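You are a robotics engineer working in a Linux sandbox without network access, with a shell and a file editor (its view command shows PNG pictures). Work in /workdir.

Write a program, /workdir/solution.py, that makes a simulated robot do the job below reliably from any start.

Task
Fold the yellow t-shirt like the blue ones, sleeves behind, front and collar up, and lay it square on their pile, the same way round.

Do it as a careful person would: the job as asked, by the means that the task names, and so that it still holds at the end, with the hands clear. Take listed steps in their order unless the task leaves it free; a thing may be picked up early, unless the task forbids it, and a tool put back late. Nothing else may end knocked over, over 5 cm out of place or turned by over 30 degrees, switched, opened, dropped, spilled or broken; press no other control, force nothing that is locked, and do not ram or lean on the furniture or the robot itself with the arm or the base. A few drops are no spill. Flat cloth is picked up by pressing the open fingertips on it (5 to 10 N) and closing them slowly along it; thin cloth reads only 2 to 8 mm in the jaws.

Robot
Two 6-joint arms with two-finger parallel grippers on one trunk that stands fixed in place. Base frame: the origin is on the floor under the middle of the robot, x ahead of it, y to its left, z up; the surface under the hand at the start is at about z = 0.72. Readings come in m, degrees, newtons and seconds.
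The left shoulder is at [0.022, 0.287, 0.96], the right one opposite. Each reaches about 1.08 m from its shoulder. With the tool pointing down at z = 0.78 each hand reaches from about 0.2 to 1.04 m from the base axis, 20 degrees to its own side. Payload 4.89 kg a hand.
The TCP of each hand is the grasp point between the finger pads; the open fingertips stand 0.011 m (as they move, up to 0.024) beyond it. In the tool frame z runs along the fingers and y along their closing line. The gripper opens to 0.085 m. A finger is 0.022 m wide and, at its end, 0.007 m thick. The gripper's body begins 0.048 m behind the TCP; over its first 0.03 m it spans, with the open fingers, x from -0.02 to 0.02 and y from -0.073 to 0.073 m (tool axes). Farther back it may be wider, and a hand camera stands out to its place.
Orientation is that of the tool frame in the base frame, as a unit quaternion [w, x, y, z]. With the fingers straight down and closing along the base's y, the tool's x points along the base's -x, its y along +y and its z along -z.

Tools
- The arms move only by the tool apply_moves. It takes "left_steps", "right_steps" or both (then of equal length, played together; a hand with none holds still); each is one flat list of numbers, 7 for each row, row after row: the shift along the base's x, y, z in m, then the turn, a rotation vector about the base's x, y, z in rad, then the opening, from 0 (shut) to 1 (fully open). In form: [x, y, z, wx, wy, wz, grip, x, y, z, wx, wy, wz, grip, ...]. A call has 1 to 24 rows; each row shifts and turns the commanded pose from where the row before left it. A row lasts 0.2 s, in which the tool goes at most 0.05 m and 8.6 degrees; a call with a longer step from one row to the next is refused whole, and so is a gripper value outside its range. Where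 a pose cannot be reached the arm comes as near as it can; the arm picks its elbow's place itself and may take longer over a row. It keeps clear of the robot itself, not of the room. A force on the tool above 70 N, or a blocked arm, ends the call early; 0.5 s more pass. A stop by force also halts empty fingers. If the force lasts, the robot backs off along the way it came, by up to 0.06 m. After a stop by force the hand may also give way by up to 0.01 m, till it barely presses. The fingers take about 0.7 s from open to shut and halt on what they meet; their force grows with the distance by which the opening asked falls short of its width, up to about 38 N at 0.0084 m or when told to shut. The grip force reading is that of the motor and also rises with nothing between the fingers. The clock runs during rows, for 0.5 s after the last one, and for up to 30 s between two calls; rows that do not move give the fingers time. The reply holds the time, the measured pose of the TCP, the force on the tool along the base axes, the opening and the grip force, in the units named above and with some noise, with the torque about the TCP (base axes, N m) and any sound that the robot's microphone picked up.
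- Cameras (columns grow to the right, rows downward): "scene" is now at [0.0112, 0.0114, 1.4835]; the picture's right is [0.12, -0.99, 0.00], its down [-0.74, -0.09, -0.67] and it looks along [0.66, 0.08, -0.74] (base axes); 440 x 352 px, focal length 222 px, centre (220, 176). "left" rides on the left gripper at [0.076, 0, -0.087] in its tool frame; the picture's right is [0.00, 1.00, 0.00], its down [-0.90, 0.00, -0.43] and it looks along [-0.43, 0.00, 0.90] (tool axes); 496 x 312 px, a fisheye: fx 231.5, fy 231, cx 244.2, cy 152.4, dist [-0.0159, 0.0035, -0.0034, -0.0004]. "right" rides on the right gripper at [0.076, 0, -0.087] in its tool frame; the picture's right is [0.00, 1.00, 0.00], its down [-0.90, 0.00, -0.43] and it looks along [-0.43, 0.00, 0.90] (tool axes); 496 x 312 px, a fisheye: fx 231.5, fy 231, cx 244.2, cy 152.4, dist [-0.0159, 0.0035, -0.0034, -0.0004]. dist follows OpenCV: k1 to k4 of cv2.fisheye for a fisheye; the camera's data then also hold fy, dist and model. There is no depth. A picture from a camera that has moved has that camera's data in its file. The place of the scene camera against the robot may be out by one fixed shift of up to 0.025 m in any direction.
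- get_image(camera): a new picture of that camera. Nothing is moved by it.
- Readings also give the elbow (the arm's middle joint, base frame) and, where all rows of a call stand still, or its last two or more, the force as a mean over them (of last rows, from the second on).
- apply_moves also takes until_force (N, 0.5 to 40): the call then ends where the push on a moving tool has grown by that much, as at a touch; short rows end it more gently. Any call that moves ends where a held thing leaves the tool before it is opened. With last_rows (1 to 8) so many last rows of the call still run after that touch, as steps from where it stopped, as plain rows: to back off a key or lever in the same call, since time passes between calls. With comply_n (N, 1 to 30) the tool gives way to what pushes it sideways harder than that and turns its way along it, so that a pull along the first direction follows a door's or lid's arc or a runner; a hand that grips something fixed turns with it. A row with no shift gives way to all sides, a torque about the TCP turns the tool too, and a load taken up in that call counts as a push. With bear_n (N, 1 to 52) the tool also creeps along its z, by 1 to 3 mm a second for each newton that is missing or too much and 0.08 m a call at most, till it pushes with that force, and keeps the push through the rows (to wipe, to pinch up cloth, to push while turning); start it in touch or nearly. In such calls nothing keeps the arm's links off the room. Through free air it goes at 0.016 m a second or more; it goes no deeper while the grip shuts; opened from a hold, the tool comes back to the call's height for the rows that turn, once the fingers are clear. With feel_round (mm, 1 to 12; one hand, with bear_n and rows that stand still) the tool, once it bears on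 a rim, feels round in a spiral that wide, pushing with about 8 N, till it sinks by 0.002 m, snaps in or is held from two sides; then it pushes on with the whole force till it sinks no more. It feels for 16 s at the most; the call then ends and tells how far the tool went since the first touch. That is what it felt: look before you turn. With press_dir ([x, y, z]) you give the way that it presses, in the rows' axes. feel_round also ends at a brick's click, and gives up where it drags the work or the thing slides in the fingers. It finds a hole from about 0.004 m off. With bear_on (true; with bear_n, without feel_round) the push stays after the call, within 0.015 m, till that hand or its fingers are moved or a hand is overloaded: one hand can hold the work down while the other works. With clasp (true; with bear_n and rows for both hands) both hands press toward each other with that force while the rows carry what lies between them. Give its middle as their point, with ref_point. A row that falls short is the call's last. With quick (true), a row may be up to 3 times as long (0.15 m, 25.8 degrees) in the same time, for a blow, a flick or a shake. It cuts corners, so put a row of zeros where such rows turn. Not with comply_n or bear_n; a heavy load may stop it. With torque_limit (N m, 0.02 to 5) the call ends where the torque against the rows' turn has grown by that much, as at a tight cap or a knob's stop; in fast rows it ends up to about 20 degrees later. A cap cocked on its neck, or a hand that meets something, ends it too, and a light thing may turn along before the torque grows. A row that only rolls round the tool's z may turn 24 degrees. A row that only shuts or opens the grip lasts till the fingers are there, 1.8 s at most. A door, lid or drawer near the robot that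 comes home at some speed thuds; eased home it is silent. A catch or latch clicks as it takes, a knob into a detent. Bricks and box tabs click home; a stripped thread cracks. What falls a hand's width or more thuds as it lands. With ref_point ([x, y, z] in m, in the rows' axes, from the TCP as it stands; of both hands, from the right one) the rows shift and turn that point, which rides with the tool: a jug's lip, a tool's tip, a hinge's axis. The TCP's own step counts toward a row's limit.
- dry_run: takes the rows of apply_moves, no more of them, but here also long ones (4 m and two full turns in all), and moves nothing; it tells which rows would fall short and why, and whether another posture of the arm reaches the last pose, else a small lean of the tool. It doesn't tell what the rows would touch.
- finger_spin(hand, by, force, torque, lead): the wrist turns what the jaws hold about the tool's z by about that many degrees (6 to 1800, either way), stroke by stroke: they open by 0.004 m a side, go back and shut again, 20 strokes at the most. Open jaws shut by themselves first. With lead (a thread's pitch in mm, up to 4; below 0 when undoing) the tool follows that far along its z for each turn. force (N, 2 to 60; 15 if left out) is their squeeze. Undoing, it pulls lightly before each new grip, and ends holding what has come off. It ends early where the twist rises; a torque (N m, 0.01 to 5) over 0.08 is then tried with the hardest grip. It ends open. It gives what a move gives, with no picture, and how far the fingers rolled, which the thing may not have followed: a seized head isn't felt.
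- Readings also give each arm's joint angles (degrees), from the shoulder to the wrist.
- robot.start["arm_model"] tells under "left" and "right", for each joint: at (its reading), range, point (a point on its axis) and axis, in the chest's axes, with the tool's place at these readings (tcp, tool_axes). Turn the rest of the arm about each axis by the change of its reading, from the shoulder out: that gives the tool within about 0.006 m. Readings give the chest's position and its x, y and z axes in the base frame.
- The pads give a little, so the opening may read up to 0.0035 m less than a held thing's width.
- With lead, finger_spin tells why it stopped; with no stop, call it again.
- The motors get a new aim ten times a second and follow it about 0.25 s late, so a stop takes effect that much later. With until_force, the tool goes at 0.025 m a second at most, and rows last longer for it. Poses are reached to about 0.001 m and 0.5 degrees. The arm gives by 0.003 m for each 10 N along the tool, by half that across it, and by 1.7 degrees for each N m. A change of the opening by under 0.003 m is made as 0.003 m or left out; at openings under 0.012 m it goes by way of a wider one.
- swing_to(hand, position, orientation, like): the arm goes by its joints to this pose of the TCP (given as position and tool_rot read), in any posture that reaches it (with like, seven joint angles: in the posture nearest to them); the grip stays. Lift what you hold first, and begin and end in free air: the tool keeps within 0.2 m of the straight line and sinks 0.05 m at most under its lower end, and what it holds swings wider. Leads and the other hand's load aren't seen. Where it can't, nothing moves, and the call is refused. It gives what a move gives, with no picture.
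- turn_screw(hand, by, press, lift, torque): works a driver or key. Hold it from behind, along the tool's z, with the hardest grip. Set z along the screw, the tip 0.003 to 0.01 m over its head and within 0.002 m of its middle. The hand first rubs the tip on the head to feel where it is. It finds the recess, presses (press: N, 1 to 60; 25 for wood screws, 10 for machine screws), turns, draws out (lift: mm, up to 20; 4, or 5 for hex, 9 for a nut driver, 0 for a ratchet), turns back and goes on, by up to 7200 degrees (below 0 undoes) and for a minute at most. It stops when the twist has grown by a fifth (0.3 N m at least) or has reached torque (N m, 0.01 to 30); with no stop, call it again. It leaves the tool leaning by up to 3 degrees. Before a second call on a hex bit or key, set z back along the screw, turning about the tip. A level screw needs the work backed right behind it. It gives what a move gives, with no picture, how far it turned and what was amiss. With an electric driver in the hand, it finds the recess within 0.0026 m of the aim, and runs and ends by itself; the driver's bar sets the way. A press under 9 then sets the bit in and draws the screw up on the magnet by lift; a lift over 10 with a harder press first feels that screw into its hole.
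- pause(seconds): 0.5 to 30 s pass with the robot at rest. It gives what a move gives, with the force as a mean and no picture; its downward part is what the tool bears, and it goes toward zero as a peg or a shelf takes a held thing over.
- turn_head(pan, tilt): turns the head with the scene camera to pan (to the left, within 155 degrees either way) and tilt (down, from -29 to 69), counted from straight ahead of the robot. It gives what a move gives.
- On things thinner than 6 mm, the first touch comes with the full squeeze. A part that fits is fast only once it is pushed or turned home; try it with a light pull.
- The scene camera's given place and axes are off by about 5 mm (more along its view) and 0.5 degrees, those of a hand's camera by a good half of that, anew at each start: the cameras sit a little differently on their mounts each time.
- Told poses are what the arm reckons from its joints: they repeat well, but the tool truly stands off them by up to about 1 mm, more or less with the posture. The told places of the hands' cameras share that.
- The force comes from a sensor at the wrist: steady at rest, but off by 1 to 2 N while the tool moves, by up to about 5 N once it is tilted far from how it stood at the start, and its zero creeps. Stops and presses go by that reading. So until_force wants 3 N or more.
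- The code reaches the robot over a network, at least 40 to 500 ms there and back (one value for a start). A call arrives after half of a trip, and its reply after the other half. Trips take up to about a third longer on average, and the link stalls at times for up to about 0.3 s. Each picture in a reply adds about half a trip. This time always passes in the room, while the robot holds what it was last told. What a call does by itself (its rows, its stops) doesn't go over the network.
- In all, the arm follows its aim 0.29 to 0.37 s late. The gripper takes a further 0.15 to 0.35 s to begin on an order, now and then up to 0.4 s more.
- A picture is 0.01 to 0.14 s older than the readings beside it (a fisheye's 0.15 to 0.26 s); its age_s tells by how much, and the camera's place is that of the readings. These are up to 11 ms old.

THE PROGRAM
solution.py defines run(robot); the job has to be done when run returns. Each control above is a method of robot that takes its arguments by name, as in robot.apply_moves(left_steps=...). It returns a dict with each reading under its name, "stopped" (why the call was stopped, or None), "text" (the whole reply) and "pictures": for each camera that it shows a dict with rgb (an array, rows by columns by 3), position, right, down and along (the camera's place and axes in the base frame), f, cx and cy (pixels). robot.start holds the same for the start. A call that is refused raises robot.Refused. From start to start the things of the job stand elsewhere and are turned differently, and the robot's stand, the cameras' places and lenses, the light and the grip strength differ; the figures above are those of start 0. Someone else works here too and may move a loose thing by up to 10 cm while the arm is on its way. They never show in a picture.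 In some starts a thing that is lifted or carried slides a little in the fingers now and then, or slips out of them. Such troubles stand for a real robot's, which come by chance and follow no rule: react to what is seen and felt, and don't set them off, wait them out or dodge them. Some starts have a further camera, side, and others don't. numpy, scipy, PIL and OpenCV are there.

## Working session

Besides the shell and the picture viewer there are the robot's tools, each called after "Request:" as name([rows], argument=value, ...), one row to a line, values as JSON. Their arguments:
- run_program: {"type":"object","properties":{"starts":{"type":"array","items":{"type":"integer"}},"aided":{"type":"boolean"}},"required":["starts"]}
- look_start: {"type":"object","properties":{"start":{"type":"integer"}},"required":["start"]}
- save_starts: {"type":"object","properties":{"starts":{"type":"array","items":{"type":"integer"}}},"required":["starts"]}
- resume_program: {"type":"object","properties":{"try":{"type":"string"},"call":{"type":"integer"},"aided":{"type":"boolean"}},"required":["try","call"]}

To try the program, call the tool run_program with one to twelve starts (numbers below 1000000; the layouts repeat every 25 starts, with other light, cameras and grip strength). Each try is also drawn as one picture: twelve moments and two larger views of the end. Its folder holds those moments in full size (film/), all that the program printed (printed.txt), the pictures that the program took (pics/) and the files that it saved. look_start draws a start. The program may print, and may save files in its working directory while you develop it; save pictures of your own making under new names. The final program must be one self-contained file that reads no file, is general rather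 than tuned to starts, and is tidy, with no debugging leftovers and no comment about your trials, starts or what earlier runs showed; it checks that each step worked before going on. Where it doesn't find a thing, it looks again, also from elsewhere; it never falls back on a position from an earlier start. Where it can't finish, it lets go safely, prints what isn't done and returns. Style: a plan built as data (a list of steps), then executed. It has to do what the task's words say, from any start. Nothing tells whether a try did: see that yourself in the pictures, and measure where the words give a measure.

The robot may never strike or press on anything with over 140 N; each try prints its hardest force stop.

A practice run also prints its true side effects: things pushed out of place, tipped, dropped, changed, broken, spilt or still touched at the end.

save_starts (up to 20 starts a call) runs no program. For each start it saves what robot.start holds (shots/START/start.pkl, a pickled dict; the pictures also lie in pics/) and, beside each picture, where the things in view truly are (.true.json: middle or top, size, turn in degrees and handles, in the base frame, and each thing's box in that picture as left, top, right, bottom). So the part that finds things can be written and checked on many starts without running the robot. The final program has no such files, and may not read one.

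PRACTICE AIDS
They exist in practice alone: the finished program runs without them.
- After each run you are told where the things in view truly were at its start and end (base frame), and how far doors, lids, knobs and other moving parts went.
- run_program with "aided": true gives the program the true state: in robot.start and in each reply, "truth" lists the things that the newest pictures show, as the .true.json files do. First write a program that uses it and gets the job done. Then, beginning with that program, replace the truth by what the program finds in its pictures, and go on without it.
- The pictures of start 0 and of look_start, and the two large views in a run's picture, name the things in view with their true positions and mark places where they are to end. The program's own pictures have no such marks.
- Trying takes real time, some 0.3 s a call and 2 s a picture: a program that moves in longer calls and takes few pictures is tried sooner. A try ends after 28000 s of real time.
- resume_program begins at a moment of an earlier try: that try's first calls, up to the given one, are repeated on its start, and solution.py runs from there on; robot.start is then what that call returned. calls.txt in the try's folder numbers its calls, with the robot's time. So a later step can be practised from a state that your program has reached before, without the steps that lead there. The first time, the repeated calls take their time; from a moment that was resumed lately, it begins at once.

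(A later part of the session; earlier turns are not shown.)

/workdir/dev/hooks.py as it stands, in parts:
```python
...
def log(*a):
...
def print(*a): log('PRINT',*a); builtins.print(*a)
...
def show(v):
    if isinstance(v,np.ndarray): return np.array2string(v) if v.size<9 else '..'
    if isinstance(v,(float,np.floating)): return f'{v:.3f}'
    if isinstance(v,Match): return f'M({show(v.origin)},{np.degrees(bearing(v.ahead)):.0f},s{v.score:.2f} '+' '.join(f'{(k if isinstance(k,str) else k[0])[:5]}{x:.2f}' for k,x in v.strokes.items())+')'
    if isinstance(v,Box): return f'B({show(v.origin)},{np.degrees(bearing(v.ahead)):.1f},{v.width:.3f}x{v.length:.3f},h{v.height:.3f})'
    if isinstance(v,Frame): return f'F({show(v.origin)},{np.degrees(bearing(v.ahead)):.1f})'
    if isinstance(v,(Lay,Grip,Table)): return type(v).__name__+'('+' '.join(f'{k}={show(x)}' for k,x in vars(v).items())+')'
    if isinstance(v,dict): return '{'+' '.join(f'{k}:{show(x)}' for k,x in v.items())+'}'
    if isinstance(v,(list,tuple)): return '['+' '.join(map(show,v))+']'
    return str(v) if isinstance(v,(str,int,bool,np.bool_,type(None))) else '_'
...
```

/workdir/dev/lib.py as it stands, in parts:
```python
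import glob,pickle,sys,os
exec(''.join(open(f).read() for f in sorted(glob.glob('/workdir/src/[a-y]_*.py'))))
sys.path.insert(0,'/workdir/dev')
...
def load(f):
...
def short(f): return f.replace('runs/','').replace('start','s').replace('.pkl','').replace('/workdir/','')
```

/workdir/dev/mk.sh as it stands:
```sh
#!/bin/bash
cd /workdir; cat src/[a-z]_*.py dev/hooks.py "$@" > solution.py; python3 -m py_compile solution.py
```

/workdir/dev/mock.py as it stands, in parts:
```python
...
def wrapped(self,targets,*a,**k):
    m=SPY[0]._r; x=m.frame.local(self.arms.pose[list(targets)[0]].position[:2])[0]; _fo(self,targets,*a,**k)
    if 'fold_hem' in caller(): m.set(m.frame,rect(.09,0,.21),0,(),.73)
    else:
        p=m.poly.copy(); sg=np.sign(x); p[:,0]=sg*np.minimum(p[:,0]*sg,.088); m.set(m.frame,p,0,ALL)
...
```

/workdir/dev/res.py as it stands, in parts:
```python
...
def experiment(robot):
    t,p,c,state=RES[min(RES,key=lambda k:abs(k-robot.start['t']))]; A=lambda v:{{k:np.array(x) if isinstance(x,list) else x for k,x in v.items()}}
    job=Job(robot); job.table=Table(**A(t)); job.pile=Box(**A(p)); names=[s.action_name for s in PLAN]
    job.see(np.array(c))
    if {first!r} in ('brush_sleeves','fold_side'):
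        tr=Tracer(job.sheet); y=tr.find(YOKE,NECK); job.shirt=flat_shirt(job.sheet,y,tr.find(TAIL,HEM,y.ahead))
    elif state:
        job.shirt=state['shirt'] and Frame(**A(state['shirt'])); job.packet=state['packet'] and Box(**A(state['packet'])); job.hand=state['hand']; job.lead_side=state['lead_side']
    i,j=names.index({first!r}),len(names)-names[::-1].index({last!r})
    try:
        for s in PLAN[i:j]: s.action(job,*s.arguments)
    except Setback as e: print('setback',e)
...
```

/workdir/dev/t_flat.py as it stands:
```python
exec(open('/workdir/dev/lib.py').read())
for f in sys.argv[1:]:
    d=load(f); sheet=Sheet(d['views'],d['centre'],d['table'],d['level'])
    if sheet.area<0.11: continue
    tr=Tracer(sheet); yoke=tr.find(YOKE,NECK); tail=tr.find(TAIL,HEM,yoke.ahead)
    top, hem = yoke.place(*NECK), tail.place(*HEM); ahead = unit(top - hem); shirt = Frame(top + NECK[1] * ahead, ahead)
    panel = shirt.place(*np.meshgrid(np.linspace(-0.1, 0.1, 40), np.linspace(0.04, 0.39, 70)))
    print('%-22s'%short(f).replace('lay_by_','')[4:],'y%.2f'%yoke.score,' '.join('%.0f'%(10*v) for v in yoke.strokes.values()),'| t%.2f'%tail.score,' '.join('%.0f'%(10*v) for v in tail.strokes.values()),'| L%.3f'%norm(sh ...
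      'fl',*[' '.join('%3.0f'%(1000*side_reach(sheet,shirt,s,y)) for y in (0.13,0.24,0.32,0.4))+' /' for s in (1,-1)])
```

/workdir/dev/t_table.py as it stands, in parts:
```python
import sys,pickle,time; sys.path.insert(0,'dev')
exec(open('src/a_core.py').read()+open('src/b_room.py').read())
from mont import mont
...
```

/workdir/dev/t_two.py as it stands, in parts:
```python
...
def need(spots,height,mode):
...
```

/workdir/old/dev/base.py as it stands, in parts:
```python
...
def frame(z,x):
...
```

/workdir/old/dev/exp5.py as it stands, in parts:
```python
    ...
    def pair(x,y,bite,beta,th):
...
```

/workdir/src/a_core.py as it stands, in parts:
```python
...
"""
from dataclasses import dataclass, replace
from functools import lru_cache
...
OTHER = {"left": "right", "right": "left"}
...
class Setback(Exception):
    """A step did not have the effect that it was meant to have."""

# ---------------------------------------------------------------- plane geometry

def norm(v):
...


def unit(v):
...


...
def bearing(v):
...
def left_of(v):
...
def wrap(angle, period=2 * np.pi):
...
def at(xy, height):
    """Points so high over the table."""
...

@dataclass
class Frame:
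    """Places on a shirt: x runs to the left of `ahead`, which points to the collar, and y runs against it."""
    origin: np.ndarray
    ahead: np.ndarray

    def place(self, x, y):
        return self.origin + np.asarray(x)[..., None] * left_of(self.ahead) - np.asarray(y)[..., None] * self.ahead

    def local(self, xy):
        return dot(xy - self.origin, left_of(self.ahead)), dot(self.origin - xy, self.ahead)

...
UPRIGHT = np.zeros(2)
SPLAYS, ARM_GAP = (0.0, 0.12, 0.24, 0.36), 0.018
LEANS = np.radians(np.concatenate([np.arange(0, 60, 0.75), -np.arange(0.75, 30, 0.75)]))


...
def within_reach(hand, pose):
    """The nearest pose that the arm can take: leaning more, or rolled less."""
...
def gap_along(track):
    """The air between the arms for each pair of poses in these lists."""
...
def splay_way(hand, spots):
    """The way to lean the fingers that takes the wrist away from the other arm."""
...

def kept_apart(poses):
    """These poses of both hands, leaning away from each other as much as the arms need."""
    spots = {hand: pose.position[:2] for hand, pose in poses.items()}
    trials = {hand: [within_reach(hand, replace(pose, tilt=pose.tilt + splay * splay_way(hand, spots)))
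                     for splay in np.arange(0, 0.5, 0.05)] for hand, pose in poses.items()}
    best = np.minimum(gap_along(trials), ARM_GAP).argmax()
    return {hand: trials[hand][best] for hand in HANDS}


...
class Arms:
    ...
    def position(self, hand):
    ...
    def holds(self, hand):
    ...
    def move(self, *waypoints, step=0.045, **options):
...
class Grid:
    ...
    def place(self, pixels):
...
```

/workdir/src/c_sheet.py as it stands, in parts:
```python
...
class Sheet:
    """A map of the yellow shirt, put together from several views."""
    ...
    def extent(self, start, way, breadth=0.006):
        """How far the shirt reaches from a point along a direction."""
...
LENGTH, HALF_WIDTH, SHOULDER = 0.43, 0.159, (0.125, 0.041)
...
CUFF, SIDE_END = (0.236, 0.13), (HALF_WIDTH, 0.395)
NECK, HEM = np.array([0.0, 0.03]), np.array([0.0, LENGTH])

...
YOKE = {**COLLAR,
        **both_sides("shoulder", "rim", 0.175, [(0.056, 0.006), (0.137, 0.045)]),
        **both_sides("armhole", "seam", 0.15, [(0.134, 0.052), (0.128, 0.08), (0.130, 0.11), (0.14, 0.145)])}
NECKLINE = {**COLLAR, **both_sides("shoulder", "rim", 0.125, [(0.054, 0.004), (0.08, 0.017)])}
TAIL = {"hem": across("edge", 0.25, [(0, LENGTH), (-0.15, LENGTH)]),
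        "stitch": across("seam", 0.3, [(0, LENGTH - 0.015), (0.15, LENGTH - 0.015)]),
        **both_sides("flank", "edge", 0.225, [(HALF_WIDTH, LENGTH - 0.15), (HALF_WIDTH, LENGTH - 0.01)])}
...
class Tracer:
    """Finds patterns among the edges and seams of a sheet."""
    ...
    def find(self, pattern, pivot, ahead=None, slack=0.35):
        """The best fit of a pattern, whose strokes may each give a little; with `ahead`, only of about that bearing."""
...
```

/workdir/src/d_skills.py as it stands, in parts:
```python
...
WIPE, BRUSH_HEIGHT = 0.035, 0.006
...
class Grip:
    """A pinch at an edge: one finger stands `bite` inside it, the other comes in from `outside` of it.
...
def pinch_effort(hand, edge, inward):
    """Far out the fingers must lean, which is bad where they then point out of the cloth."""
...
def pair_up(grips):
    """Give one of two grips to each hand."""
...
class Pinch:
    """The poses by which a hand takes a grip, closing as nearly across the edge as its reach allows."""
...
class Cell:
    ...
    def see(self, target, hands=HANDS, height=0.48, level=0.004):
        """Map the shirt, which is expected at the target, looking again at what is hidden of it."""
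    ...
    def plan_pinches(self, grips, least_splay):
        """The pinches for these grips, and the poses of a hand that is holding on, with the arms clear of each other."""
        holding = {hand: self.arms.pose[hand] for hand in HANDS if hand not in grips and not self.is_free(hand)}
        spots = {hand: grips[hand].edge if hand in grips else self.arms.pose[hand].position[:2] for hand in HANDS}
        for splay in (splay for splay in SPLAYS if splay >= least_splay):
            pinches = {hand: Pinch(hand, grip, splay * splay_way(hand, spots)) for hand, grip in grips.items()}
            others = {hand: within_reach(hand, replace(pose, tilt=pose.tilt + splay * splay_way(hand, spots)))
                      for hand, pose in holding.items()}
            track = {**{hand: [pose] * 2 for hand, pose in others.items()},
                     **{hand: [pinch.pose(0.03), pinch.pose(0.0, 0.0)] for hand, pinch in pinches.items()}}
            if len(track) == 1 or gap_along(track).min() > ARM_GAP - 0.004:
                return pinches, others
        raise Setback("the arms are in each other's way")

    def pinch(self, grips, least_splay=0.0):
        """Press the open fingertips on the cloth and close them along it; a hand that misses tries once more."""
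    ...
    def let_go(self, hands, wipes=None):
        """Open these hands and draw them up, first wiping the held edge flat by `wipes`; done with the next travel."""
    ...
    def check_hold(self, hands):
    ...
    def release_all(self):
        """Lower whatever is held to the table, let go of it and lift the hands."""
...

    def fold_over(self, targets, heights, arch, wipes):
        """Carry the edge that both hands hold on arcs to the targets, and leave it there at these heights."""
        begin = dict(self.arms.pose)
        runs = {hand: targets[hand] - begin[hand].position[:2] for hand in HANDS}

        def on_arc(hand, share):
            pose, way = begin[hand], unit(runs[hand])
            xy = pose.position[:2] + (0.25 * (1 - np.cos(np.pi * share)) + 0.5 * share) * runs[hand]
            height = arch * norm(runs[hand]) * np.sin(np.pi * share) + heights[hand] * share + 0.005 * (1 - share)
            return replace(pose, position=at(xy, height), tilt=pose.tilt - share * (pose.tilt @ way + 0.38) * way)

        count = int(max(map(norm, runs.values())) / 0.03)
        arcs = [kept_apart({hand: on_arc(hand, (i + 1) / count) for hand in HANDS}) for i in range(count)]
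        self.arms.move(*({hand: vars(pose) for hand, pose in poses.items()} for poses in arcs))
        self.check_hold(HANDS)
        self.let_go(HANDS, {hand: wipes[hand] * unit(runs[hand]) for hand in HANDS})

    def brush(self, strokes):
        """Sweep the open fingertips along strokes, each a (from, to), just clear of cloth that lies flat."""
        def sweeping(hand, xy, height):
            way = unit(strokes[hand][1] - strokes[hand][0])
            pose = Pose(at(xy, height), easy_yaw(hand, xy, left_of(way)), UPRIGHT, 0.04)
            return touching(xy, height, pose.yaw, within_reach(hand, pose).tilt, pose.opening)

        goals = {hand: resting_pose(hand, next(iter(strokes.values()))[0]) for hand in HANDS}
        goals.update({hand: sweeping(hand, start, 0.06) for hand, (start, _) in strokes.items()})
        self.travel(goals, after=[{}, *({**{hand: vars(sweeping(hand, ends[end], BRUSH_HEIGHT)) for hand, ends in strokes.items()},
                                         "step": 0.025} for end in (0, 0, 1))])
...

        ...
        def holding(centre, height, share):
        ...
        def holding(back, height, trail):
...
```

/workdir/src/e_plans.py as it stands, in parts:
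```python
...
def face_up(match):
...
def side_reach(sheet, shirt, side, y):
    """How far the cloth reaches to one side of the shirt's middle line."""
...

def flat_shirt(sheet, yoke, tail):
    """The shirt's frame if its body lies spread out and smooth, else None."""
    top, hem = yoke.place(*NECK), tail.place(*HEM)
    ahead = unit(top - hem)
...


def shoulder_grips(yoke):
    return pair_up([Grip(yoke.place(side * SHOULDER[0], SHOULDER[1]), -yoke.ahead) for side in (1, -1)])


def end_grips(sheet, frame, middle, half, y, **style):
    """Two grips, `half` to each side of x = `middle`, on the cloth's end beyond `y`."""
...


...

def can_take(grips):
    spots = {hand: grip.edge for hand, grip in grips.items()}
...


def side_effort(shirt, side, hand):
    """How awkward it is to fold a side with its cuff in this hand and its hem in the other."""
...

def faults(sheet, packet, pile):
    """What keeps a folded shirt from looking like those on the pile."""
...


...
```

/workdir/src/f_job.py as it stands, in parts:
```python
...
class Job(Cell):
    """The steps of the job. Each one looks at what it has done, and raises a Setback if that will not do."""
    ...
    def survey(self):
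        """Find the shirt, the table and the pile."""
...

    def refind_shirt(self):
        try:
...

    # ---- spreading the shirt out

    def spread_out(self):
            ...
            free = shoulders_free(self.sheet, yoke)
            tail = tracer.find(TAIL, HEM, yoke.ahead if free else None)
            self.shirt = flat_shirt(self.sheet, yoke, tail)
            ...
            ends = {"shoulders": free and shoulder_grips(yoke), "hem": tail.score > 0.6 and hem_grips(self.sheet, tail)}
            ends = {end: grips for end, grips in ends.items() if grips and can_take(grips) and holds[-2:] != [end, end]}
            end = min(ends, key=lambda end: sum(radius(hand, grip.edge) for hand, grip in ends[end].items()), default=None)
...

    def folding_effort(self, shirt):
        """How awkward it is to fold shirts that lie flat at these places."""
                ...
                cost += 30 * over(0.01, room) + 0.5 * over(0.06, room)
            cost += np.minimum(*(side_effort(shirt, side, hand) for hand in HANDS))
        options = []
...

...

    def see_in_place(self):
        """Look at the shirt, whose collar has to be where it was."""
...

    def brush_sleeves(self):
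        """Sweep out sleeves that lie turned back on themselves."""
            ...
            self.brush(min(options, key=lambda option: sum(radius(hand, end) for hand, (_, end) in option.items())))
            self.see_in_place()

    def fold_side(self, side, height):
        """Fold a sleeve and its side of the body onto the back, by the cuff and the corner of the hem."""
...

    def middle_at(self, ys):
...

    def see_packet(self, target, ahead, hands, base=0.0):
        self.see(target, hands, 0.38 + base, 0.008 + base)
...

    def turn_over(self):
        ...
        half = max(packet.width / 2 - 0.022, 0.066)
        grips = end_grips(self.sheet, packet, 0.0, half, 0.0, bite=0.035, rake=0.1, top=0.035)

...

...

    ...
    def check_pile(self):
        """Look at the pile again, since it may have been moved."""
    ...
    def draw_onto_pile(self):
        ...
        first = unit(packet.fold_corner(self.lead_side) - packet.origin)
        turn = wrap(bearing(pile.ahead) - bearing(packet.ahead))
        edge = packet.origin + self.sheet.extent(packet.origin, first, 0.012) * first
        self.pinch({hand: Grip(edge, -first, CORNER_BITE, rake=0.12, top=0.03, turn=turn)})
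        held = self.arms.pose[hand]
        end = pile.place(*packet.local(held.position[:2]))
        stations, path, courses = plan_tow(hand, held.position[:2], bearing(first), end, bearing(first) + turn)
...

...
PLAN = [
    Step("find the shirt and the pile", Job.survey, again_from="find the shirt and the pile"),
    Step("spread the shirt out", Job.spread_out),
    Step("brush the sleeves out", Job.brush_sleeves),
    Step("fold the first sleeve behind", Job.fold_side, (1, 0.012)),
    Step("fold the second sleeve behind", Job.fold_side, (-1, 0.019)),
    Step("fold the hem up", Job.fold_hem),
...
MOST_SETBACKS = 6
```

```bash
cd /workdir && cat > dev/ed.py <<'EOF'
A,B,C,D,E,F,Z=['/workdir/src/'+n for n in ('a_core.py','b_room.py','c_sheet.py','d_skills.py','e_plans.py','f_job.py','z_run.py')]
def sub(f,a,b,n=1):
    s=open(f).read(); assert s.count(a)>=1,(f,a); open(f,'w').write(s.replace(a,b) if n==0 else s.replace(a,b,n))
def between(f,a,b,new):
    s=open(f).read(); i=s.index(a); j=s.index(b,i+1); open(f,'w').write(s[:i]+new+s[j:])
EOF
python3 - <<'EOF'
exec(open('/workdir/dev/ed.py').read())
sub(A,'''SPLAYS, ARM_GAP = (0.0, 0.12, 0.24, 0.36), 0.018
''','''SPLAYS, ARM_GAP = (0.0, 0.12, 0.24, 0.36), 0.018
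SPLAY_PAIRS = sorted(({"left": a, "right": b} for a in SPLAYS for b in SPLAYS), key=lambda pair: norm([*pair.values()]))
''')
between(A,'def kept_apart(','# -------------','''def splayed(hand, pose, splay, spots):
    return within_reach(hand, replace(pose, tilt=pose.tilt + splay * splay_way(hand, spots)))


def kept_apart(track):
    """These poses of both hands, leaning away from each other as much as the arms need."""
    spots = [{hand: pose.position[:2] for hand, pose in zip(track, poses)} for poses in zip(*track.values())]
    leaned = {(hand, splay): [splayed(hand, pose, splay, pair) for pose, pair in zip(track[hand], spots)]
              for hand in HANDS for splay in SPLAYS}
    return max(({hand: leaned[hand, splays[hand]] for hand in HANDS} for splays in SPLAY_PAIRS),
               key=lambda option: min(gap_along(option).min(), ARM_GAP))


''')
between(D,'        for splay in (splay for splay in SPLAYS','            track = {**{hand','''        for splays in (pair for pair in SPLAY_PAIRS if min(pair.values()) >= least_splay):
            pinches = {hand: Pinch(hand, grip, splays[hand] * splay_way(hand, spots)) for hand, grip in grips.items()}
            others = {hand: splayed(hand, pose, splays[hand], spots) for hand, pose in holding.items()}
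''')
between(D,'    def fold_over(','    def brush(','''    def fold_over(self, throws, arch):
        """Carry the held edge over on arcs, set it down from above and leave it there."""
        begin = dict(self.arms.pose)
        runs = {hand: throw.target - begin[hand].position[:2] for hand, throw in throws.items()}

        def on_arc(hand, share):
            pose, way, throw = begin[hand], unit(runs[hand]), throws[hand]
            xy = pose.position[:2] + (0.25 * (1 - np.cos(np.pi * share)) + 0.5 * share) * runs[hand]
            height = arch * norm(runs[hand]) * np.sin(np.pi * share) + (throw.height + 0.02) * share + 0.005
            return replace(pose, position=at(xy, height), yaw=pose.yaw + share * throw.turn,
                           tilt=pose.tilt - share * (pose.tilt @ way + 0.38) * way)

        count = max(5, int(max(map(norm, runs.values())) / 0.03))
        track = {hand: [on_arc(hand, (i + 1) / count) for i in range(count)] for hand in throws}
        track = kept_apart(track) if len(throws) == 2 else track
        self.arms.move(*({hand: vars(track[hand][i]) for hand in throws} for i in range(count)),
                       {**{hand: dict(position=at(throw.target, throw.height)) for hand, throw in throws.items()}, "step": 0.013})
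        self.check_hold(throws)
        self.let_go(throws, {hand: throw.wipe * unit(runs[hand]) for hand, throw in throws.items()})

''')
sub(D,'''@dataclass
class Lay:''','''@dataclass
class Throw:
    """Where a held edge is folded to, how high it lies there, how far it is wiped flat and how far it turns."""
    target: np.ndarray
    height: float
    wipe: float = WIPE
    turn: float = 0.0


@dataclass
class Lay:''')
between(E,'def flat_shirt(','def shoulder_grips(','''def middle_at(sheet, shirt, ys):
    """How far the middle of the cloth lies to the left of the shirt's middle line, at these distances from the collar."""
    return np.median([side_reach(sheet, shirt, 1, y) - side_reach(sheet, shirt, -1, y) for y in ys]) / 2


def shirt_frame(neck, waist):
    ahead = unit(neck - waist)
    return Frame(neck + NECK[1] * ahead, ahead)


def flat_shirt(sheet, yoke):
    """The shirt's frame if its body lies spread out and smooth, else None; sleeves and corners may be turned in."""
    shirt = shirt_frame(yoke.place(*NECK), yoke.place(middle_at(sheet, yoke, (0.28, WAIST, 0.34)), WAIST))
    panel = shirt.place(*np.meshgrid(np.linspace(-0.1, 0.1, 40), np.linspace(0.04, 0.39, 70)))
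    reach = [side_reach(sheet, shirt, side, y) for side in (1, -1) for y in (0.11, 0.15, 0.22, 0.28, 0.34)]
    ends = np.array([sheet.extent(shirt.place(x, 0), -shirt.ahead) for x in (-0.09, -0.03, 0.03, 0.09)])
    spread = (yoke.score > 0.63 and yoke.strokes["collar"] > 0.6 and shirt.ahead @ yoke.ahead > 0.985
              and np.abs(ends - LENGTH - 0.004).max() < 0.024 and sheet.creases(panel) < 0.022 and min(reach) > HALF_WIDTH - 0.024)
    return shirt if spread else None


''')
between(E,'def end_grips(','def can_take(','''def end_grips(sheet, frame, xs, y, **style):
    """Two grips, at these x, on the cloth's end beyond `y`."""
    starts = [frame.place(x, y) for x in xs]
    return pair_up([Grip(start - sheet.extent(start, -frame.ahead) * frame.ahead, frame.ahead, **style) for start in starts])


def hem_grips(sheet, tail):
    """Grips on the hem's corners: across the hem if it faces the robot, else from the sides."""
    if tail.ahead @ tail.place(*HEM) > 0:
        xs = [side * np.clip(side_reach(sheet, tail, side, LENGTH - 0.025) - 0.018, 0.095, HALF_WIDTH - 0.026) for side in (1, -1)]
        return end_grips(sheet, tail, xs, LENGTH - 0.06)
    return pair_up([Grip(tail.place(side * HALF_WIDTH, LENGTH - 0.025), -side * left_of(tail.ahead)) for side in (1, -1)])


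''')
sub(E,'''def faults(''','''def lone_effort(shirt, side, hand):
    """How awkward it is to fold a side with one hand, which makes a less even crease than two."""
    return 1.5 + sum(pinch_effort(hand, shirt.place(side * x, y), -side * left_of(shirt.ahead)) for x, y in (CUFF, SIDE_END))


def faults(''')
sub(C,'''NECK, HEM =''','''WAIST = 0.31
NECK, HEM =''')
between(F,'            tail = tracer.find(TAIL','            ends = {end: grips for','''            self.shirt = flat_shirt(self.sheet, yoke)
            if self.shirt and not face_up(yoke) and self.folding_effort(self.shirt) < (8.0 if holds[-1] else 3.0):
                return
            tail = self.shirt or tracer.find(TAIL, HEM, yoke.ahead if free else None)
            ends = {"shoulders": free and shoulder_grips(yoke), "hem": (self.shirt or tail.score > 0.6) and hem_grips(self.sheet, tail)}
''')
sub(F,'cost += np.minimum(*(side_effort(shirt, side, hand) for hand in HANDS))','cost += np.min([way(shirt, side, hand) for way in (side_effort, lone_effort) for hand in HANDS], 0)')
between(F,'    def see_in_place(','    def brush_sleeves(','''    def see_in_place(self, flat_sides=()):
        """Look at the shirt and follow a small shift of it, by its collar and by the sides that still lie flat."""
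        shirt = self.shirt
        before = {side: side_reach(self.sheet, shirt, side, WAIST) for side in flat_sides}
        self.see(shirt.place(0, LENGTH / 2), level=0.006)
        neck = Tracer(self.sheet).find(NECKLINE, NECK, shirt.ahead, slack=0.15).place(*NECK)
        shifts = [side * (side_reach(self.sheet, shirt, side, WAIST) - reach) for side, reach in before.items()]
        waist = shirt.place(np.mean(shifts or middle_at(self.sheet, shirt, [WAIST])), WAIST)
        if max(norm(neck - shirt.place(*NECK)), norm(waist - shirt.place(0, WAIST))) > 0.045:
            raise Setback("the shirt has shifted")
        self.shirt = shirt_frame(neck, waist)

''')
sub(F,'''            self.see_in_place()

    def fold_side''','''            self.see_in_place((1, -1))

    def fold_side''')
between(F,'    def fold_side(','    def see_packet(','''    def fold_side(self, side, first):
        """Fold a sleeve and its side of the body onto the back: by the cuff and the hem's corner, or by the cuff alone."""
        shirt, half = self.shirt, self.pile.width / 2
        way, hand = min(((way, hand) for way in (side_effort, lone_effort) for hand in HANDS),
                        key=lambda option: option[0](shirt, side, option[1]))
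        corner = next((y for y in np.arange(SIDE_END[1], 0.34, -0.01)
                       if side_reach(self.sheet, shirt, side, y + 0.01) > side_reach(self.sheet, shirt, side, WAIST) - 0.012), 0.34)

        def fold(holds, slant=0.0):
            creases = {hand: half - 0.004 + (not first) * (half - side_reach(self.sheet, shirt, -side, y)) / 2
                       for hand, y in holds.items()}
            self.pinch({hand: Grip(shirt.place(side * side_reach(self.sheet, shirt, side, y), y), -side * left_of(shirt.ahead),
                                   0.026 if y < WAIST else 0.02) for hand, y in holds.items()})
            throws = {}
            for hand in holds:
                x, y = shirt.local(self.arms.position(hand)[:2])
                run = 2 * (side * x - creases[hand]) - 0.006
                target = shirt.place(x - side * run, y - slant * run)
                throws[hand] = (Throw(target, 0.012 if first else 0.019, turn=-2 * side * slant) if y < WAIST else
                                Throw(target, 0.012, 0.015))
            self.fold_over(throws, 0.22)

        variant = VARIANT(self, first, way is lone_effort)
        if variant and way is not lone_effort:
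            hand = min(HANDS, key=lambda hand: lone_effort(shirt, side, hand))
        if not variant:
            fold({hand: CUFF[1], OTHER[hand]: corner})
        elif variant == "hem":
            fold({hand: corner - 0.02})
            self.see(shirt.place(0, LENGTH / 2), level=0.006)
            fold({hand: CUFF[1]}, 0.03)
        else:
            fold({hand: CUFF[1]}, variant)
        self.see_in_place([-side] if first else [])
        edge = np.array([side_reach(self.sheet, self.shirt, side, y) for y in np.arange(0.06, 0.41, 0.02)])
        if np.abs(edge - half).max() > 0.04:
            raise Setback("the side did not fold straight")

    def fold_hem(self):
        """Bring the hem up to just behind the shoulders."""
        shirt = self.shirt
        low, high = (middle_at(self.sheet, shirt, ys) for ys in ((0.36, 0.38, 0.4), (0.06, 0.1, 0.14, 0.18)))
        self.pinch(end_grips(self.sheet, shirt, (low - 0.066, low + 0.066), 0.3, bite=0.035, top=0.025))
        held = {hand: shirt.local(self.arms.position(hand)[:2]) for hand in HANDS}
        self.fold_over({hand: Throw(shirt.place(x + high - low, 2 * self.pile.length + 0.06 - y), 0.025)
                        for hand, (x, y) in held.items()}, 0.34)
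        self.see_packet(shirt.place(high, 0.11), shirt.ahead, HANDS)
        if abs(self.packet.length - self.pile.length) > 0.045:
            raise Setback("the hem did not come up to the collar")

''')
sub(F,'end_grips(self.sheet, packet, 0.0, half, 0.0,','end_grips(self.sheet, packet, (-half, half), 0.0,')
sub(F,'(1, 0.012)','(1, True)'); sub(F,'(-1, 0.019)','(-1, False)')
sub(F,'''        turn = wrap(bearing(pile.ahead) - bearing(packet.ahead))
''','''        turn = wrap(bearing(pile.ahead) - bearing(packet.ahead)) + 0.045 * self.lead_side
''')
sub(F,'''end = pile.place(*packet.local(held.position[:2]))''','''end = pile.place(*packet.local(held.position[:2])) + 0.005 * self.lead_side * left_of(pile.ahead)''')
open(Z,'w').write('''MOST_SETBACKS = 8


def run(robot):
    job, names = Job(robot), [step.name for step in PLAN]
    index, setbacks, recovered = 0, 0, True
    while index < len(PLAN) and setbacks <= MOST_SETBACKS:
        step = PLAN[index]
        try:
            if not recovered:
                job.recover()
                recovered = True
            step.action(job, *step.arguments)
            index += 1
        except Setback as setback:
            print(f"Could not {step.name}: {setback}.")
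            index, setbacks, recovered = names.index(step.again_from), setbacks + 1, False
    if index < len(PLAN):
        with suppress(Setback):
            job.release_all()
        print("Not done: " + "; ".join(names[index:]) + ".")
    else:
        print("The yellow shirt lies folded on the pile.")
''')
sub(A,'from dataclasses','from contextlib import suppress\nfrom dataclasses')
between(F,'    def refind_shirt(','    # ---- spreading','''    def recover(self):
        """Let go, and look at the pile and the shirt anew."""
        self.release_all()
        if self.pile:
            self.check_pile()
            try:
                self.see(self.sheet.centre)
            except Setback:
                self.survey()

''')
EOF
cat > dev/var.py <<'EOF'
LIMIT=235
def VARIANT(job,first,lone):
    key=round(job.table.near*100)
    forced=FORCED.get(START)
    v=forced[not first] if forced else (0.09 if lone else None)
    log('VARIANT',v); return v
FORCED={}
START=None
EOF
grep -n "start\b\|seed" runs/024_start0/printed.txt | head -3; python3 - <<'EOF'
import pickle
for n in (2,13,14,1):
    d=pickle.load(open(f'/workdir/shots/{n}/start.pkl','rb')); print(n,[k for k in d if k not in('pictures',)][:30] if n==2 else '',d['left_position'],d['right_position'])
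EOF
```

```text
2 ['stopped', 'text', 't', 'left_position', 'left_tool_rot', 'left_force', 'left_torque', 'left_opening', 'left_grip_force', 'left_joint angles', 'left_elbow', 'right_position', 'right_tool_rot', 'right_force', 'right_torque', 'right_opening', 'right_grip_force', 'right_joint angles', 'right_elbow', 'chest position', 'chest axes', 'head pan, tilt', 'arm_model'] [0.5464, 0.1256, 0.9815] [0.6334, -0.4114, 0.9953]
13  [0.6498, 0.0247, 0.9976] [0.4775, -0.4514, 1.0569]
14  [0.5527, 0.0944, 1.0398] [0.605, -0.4455, 1.0156]
1  [0.6396, 0.2287, 1.0533] [0.6434, -0.2567, 0.9951]
```

```bash
cd /workdir && python3 - <<'EOF'
exec(open('/workdir/dev/ed.py').read())
sub(F,'turn=-2 * side * slant','turn=2 * side * slant')
import pickle
forced={1:(0.08,'hem'),2:('hem',0.14),14:(0.14,0.08)}
K={tuple(pickle.load(open(f'/workdir/shots/{n}/start.pkl','rb'))['left_position'][:2]):v for n,v in forced.items()}
open('/workdir/dev/var.py','w').write(f'''LIMIT=235
FORCED={K!r}
def VARIANT(job,first,lone):
    forced=[v for k,v in FORCED.items() if norm(np.array(k)-job.robot.start['left_position'][:2])<0.002]
    v=forced[0][not first] if forced else (0.09 if lone else None)
    log('VARIANT',v); return v
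''')
f='/workdir/dev/mock.py'
sub(f,"self.arms.pose[list(targets)[0]]","self.arms.pose[list(targets)[0]]")
sub('/workdir/dev/hooks.py',"if isinstance(v,(Lay,Grip,Table))","if isinstance(v,(Lay,Grip,Table,Throw))")
sub('/workdir/dev/res.py',"job.shirt=flat_shirt(job.sheet,y,tr.find(TAIL,HEM,y.ahead))","job.shirt=flat_shirt(job.sheet,y)")
open('/workdir/dev/t_flat.py','w').write('''exec(open('/workdir/dev/lib.py').read())
for f in sys.argv[1:]:
    d=load(f); sheet=Sheet(d['views'],d['centre'],d['table'],d['level'])
    if sheet.area<0.11: continue
    yoke=Tracer(sheet).find(YOKE,NECK); shirt = shirt_frame(yoke.place(*NECK), yoke.place(middle_at(sheet, yoke, (0.28, WAIST, 0.34)), WAIST))
    panel = shirt.place(*np.meshgrid(np.linspace(-0.1, 0.1, 40), np.linspace(0.04, 0.39, 70)))
    print('%-18s'%short(f).replace('lay_by_','')[1:],'OK' if flat_shirt(sheet,yoke) else '--','y%.2f'%yoke.score,' '.join('%.0f'%(10*v) for v in yoke.strokes.values()),'| ends',*['%.0f'%(1000*sheet.extent(shirt.place(x,0),-shirt.ahead)) for x in (-.09,-.03,.03,.09)],'ang %d'%np.degrees(wrap(bearing(yoke.ahead)-bearing(shirt.ahead))),'cr %.3f'%sheet.creases(panel),
      'fl',*[' '.join('%3.0f'%(1000*side_reach(sheet,shirt,s,y)) for y in (0.11,0.15,0.22,0.28,0.34,0.4))+' /' for s in (1,-1)])
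''')
EOF
python3 dev/t_flat.py runs/024_start*/v*_end.pkl; dev/mk.sh dev/var.py && python3 dev/mock.py 1 2 3 7 9 10 11 2>&1 | cut -c1-200 | tail -42
```

```text
24_s0/v04_end      OK y0.81 9 6 0 8 9 9 7 | ends 426 423 422 420 ang -1 cr 0.008 fl 238 215 156 157 157 152 / 236 220 154 155 155 152 /
24_s1/v04_end      OK y0.79 9 7 1 9 9 8 6 | ends 435 433 433 432 ang 0 cr 0.006 fl 237 212 159 161 161 160 / 232 215 160 160 160 161 /
24_s1/v15_end      -- y0.78 8 8 0 7 8 10 7 | ends 425 414 409 404 ang -2 cr 0.000 fl 224 198 149 152 155 143 / 176 187 150 151 154 149 /
24_s10/v04_end     OK y0.79 8 6 4 8 9 9 2 | ends 439 440 440 438 ang 1 cr 0.017 fl 225 219 158 153 154 156 / 194 176 153 154 154 153 /
24_s10/v05_end     OK y0.83 8 7 1 9 9 7 10 | ends 436 436 436 433 ang -1 cr 0.000 fl 189 194 151 155 157 159 / 236 216 155 155 156 157 /
24_s10/v16_end     OK y0.80 6 4 8 7 8 8 6 | ends 437 427 421 414 ang -2 cr 0.006 fl 196 194 155 153 147 147 / 184 178 143 149 153 155 /
24_s13/v04_end     OK y0.79 8 6 7 6 8 7 4 | ends 411 419 428 432 ang 7 cr 0.005 fl 181 180 149 147 142 152 / 215 201 146 144 146 134 /
24_s13/v05_end     -- y0.86 8 6 8 7 9 7 5 | ends 397 412 421 423 ang 6 cr 0.004 fl 186 192 151 148 148 149 / 230 196 149 148 142  90 /
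24_s13/v08_end     -- y0.82 7 6 8 7 9 7 4 | ends 369 380 389 399 ang 0 cr 0.029 fl 192 195 161 160 153 146 / 158 126 138 149 155   0 /
24_s13/v09_end     OK y0.75 9 7 0 7 8 7 7 | ends 432 430 428 430 ang 0 cr 0.000 fl 186 168 149 151 155 155 / 186 172 153 153 153 157 /
24_s14/v04_end     OK y0.79 9 5 6 8 8 8 2 | ends 425 428 433 434 ang 6 cr 0.001 fl 175 178 149 150 151 157 / 239 208 152 151 152 153 /
24_s14/v05_end     OK y0.76 8 6 0 7 9 9 6 | ends 433 431 433 434 ang -1 cr 0.000 fl 190 179 158 155 153 155 / 182 171 151 153 155 157 /
24_s14/v18_end     -- y0.70 5 5 1 7 8 9 9 | ends 428 416 414 410 ang 0 cr 0.000 fl 190 174 147 149 153 153 / 198 198 147 149 151 153 /
24_s2/v04_end      OK y0.73 9 6 1 8 9 5 7 | ends 435 436 429 428 ang -2 cr 0.007 fl 170 160 152 157 160 162 / 188 176 161 160 157 152 /
24_s2/v05_end      OK y0.94 8 5 9 8 9 9 7 | ends 430 428 430 428 ang 0 cr 0.011 fl 186 190 157 157 157 149 / 194 194 153 157 157 157 /
24_s2/v06_end      OK y0.77 8 7 1 9 8 5 9 | ends 442 440 436 434 ang 0 cr 0.009 fl 180 166 151 155 157 159 / 236 224 159 157 155 151 /
24_s2/v17_end      -- y0.70 9 7 0 9 9 0 7 | ends 414 418 413 404 ang -3 cr 0.013 fl 192 138 140 147 157 132 / 192 203 152 151 151 140 /
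24_s3/v04_end      OK y0.76 8 6 1 9 8 7 6 | ends 430 429 429 430 ang -1 cr 0.000 fl 240 219 157 156 158 157 / 232 209 155 158 156 157 /
24_s4/v04_end      OK y0.87 8 7 7 7 8 9 6 | ends 426 422 430 422 ang 4 cr 0.006 fl 230 228 151 153 149 141 / 196 202 152 149 149 145 /
24_s4/v05_end      OK y0.88 8 6 8 6 8 7 10 | ends 415 419 427 421 ang 3 cr 0.004 fl 207 211 152 153 155 152 / 208 198 154 153 155 152 /
24_s4/v07_end      OK y0.75 8 6 1 6 9 9 6 | ends 435 433 431 431 ang -3 cr 0.000 fl 206 192 152 154 154 154 / 185 172 154 154 154 158 /
24_s4/v18_end      -- y0.77 8 6 0 7 9 7 9 | ends 407 413 424 420 ang 4 cr 0.006 fl 183 178 147 146 150 151 / 229 211 153 150 147 138 /
24_s5/v04_end      OK y0.84 9 6 1 9 9 9 9 | ends 440 440 439 439 ang -2 cr 0.001 fl 197 180 155 155 153 155 / 189 174 155 153 153 155 /
24_s6/v04_end      OK y0.68 8 6 1 9 7 6 5 | ends 446 442 439 435 ang -2 cr 0.012 fl 217 193 145 147 149 152 / 179 179 148 150 147 150 /
24_s8/v04_end      OK y0.80 9 7 1 9 9 7 7 | ends 435 438 436 439 ang 0 cr 0.003 fl 235 217 155 154 152 149 / 245 219 151 154 152 149 /
24_s8/v13_end      OK y0.72 8 4 0 8 7 8 8 | ends 418 421 424 429 ang 4 cr 0.002 fl 178 179 147 148 151 159 / 204 206 150 149 150 149 /
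24_s9/v04_end      -- y0.66 7 4 1 7 8 5 7 | ends 408 423 417 411 ang -1 cr 0.004 fl 185 188 142 145 148 141 / 191 191 152 149 142 112 /
24_s9/v05_end      -- y0.56 4 5 2 8 1 4 8 | ends 415 425 419 411 ang -5 cr 0.007 fl 197 180 146 147 150 150 / 190 198 153 152 146 128 /
24_s9/v08_end      -- y0.51 9 9 -0 5 3 -0 4 | ends 271 283 268 239 ang 0 cr 0.042 fl 284 282 275  24   0   0 / 137 124 101  81   0   0 /
24_s9/v11_end      OK y0.96 7 8 8 9 8 7 8 | ends 435 428 427 422 ang -3 cr 0.006 fl 186 195 145 146 146 147 / 206 190 147 146 148 151 /
24_s9/v12_end      OK y0.84 8 4 7 9 8 7 7 | ends 428 425 422 418 ang -6 cr 0.006 fl 198 200 150 150 149 149 / 205 186 145 147 150 153 /
== start 1
The yellow shirt lies folded on the pile.
t 205 calls 95
cpu 9
== start 2
The yellow shirt lies folded on the pile.
t 225 calls 103
cpu 11
== start 3
The yellow shirt lies folded on the pile.
t 216 calls 98
cpu 9
== start 7
The yellow shirt lies folded on the pile.
t 200 calls 89
cpu 10
== start 9
time limit
t 235 calls 99
cpu 10
== start 10
Could not find the shirt and the pile: the pile of blue shirts is not to be seen.
Could not find the shirt and the pile: the pile of blue shirts is not to be seen.
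Could not find the shirt and the pile: the pile of blue shirts is not to be seen.
Could not find the shirt and the pile: the pile of blue shirts is not to be seen.
Could not find the shirt and the pile: the pile of blue shirts is not to be seen.
Could not find the shirt and the pile: the pile of blue shirts is not to be seen.
Could not find the shirt and the pile: the pile of blue shirts is not to be seen.
Could not find the shirt and the pile: the pile of blue shirts is not to be seen.
Could not find the shirt and the pile: the pile of blue shirts is not to be seen.
Not done: find the shirt and the pile; spread the shirt out; brush the sleeves out; fold the first sleeve behind; fold the second sleeve behind; fold the hem up; turn the shirt front up; line it up be
t 34 calls 133
cpu 12
== start 11
The yellow shirt lies folded on the pile.
t 213 calls 97
cpu 9
```

```bash
cd /workdir && ls && wc -l src/*.py && cat dev/var.py && cat dev/mk.sh && cat dev/sum.sh
```

```text
__pycache__
bak
dev
lib0.py
old
pics
runs
shots
solution.py
src
start0
  542 src/a_core.py
  153 src/b_room.py
  152 src/c_sheet.py
  390 src/d_skills.py
  153 src/e_plans.py
  340 src/f_job.py
   23 src/z_run.py
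 1753 total
LIMIT=235
FORCED={(0.6396, 0.2287): (0.08, 'hem'), (0.5464, 0.1256): ('hem', 0.14), (0.5527, 0.0944): (0.14, 0.08)}
def VARIANT(job,first,lone):
    forced=[v for k,v in FORCED.items() if norm(np.array(k)-job.robot.start['left_position'][:2])<0.002]
    v=forced[0][not first] if forced else (0.09 if lone else None)
    log('VARIANT',v); return v
#!/bin/bash
cd /workdir; cat src/[a-z]_*.py dev/hooks.py "$@" > solution.py; python3 -m py_compile solution.py
#!/bin/bash
# compact summary of run logs: dev/sum.sh 024 [starts]
r=$1; shift
for d in $(if [ $# -gt 0 ]; then for s in "$@"; do echo runs/${r}_start$s; done; else ls -d runs/${r}_start* | sort -t t -k3 -n; fi); do
echo "== ${d#runs/}"
grep -E "^SETBACK|PACKET|^< faults \[.+\]|^END|REFUSED|Error|stopped in" $d/log.txt | grep -v "changed by as much" | sed -E "s/\['run.*//; s/\[.wrapped.*//; s/,h0.000//" | cut -c1-${W:-170}
done
```

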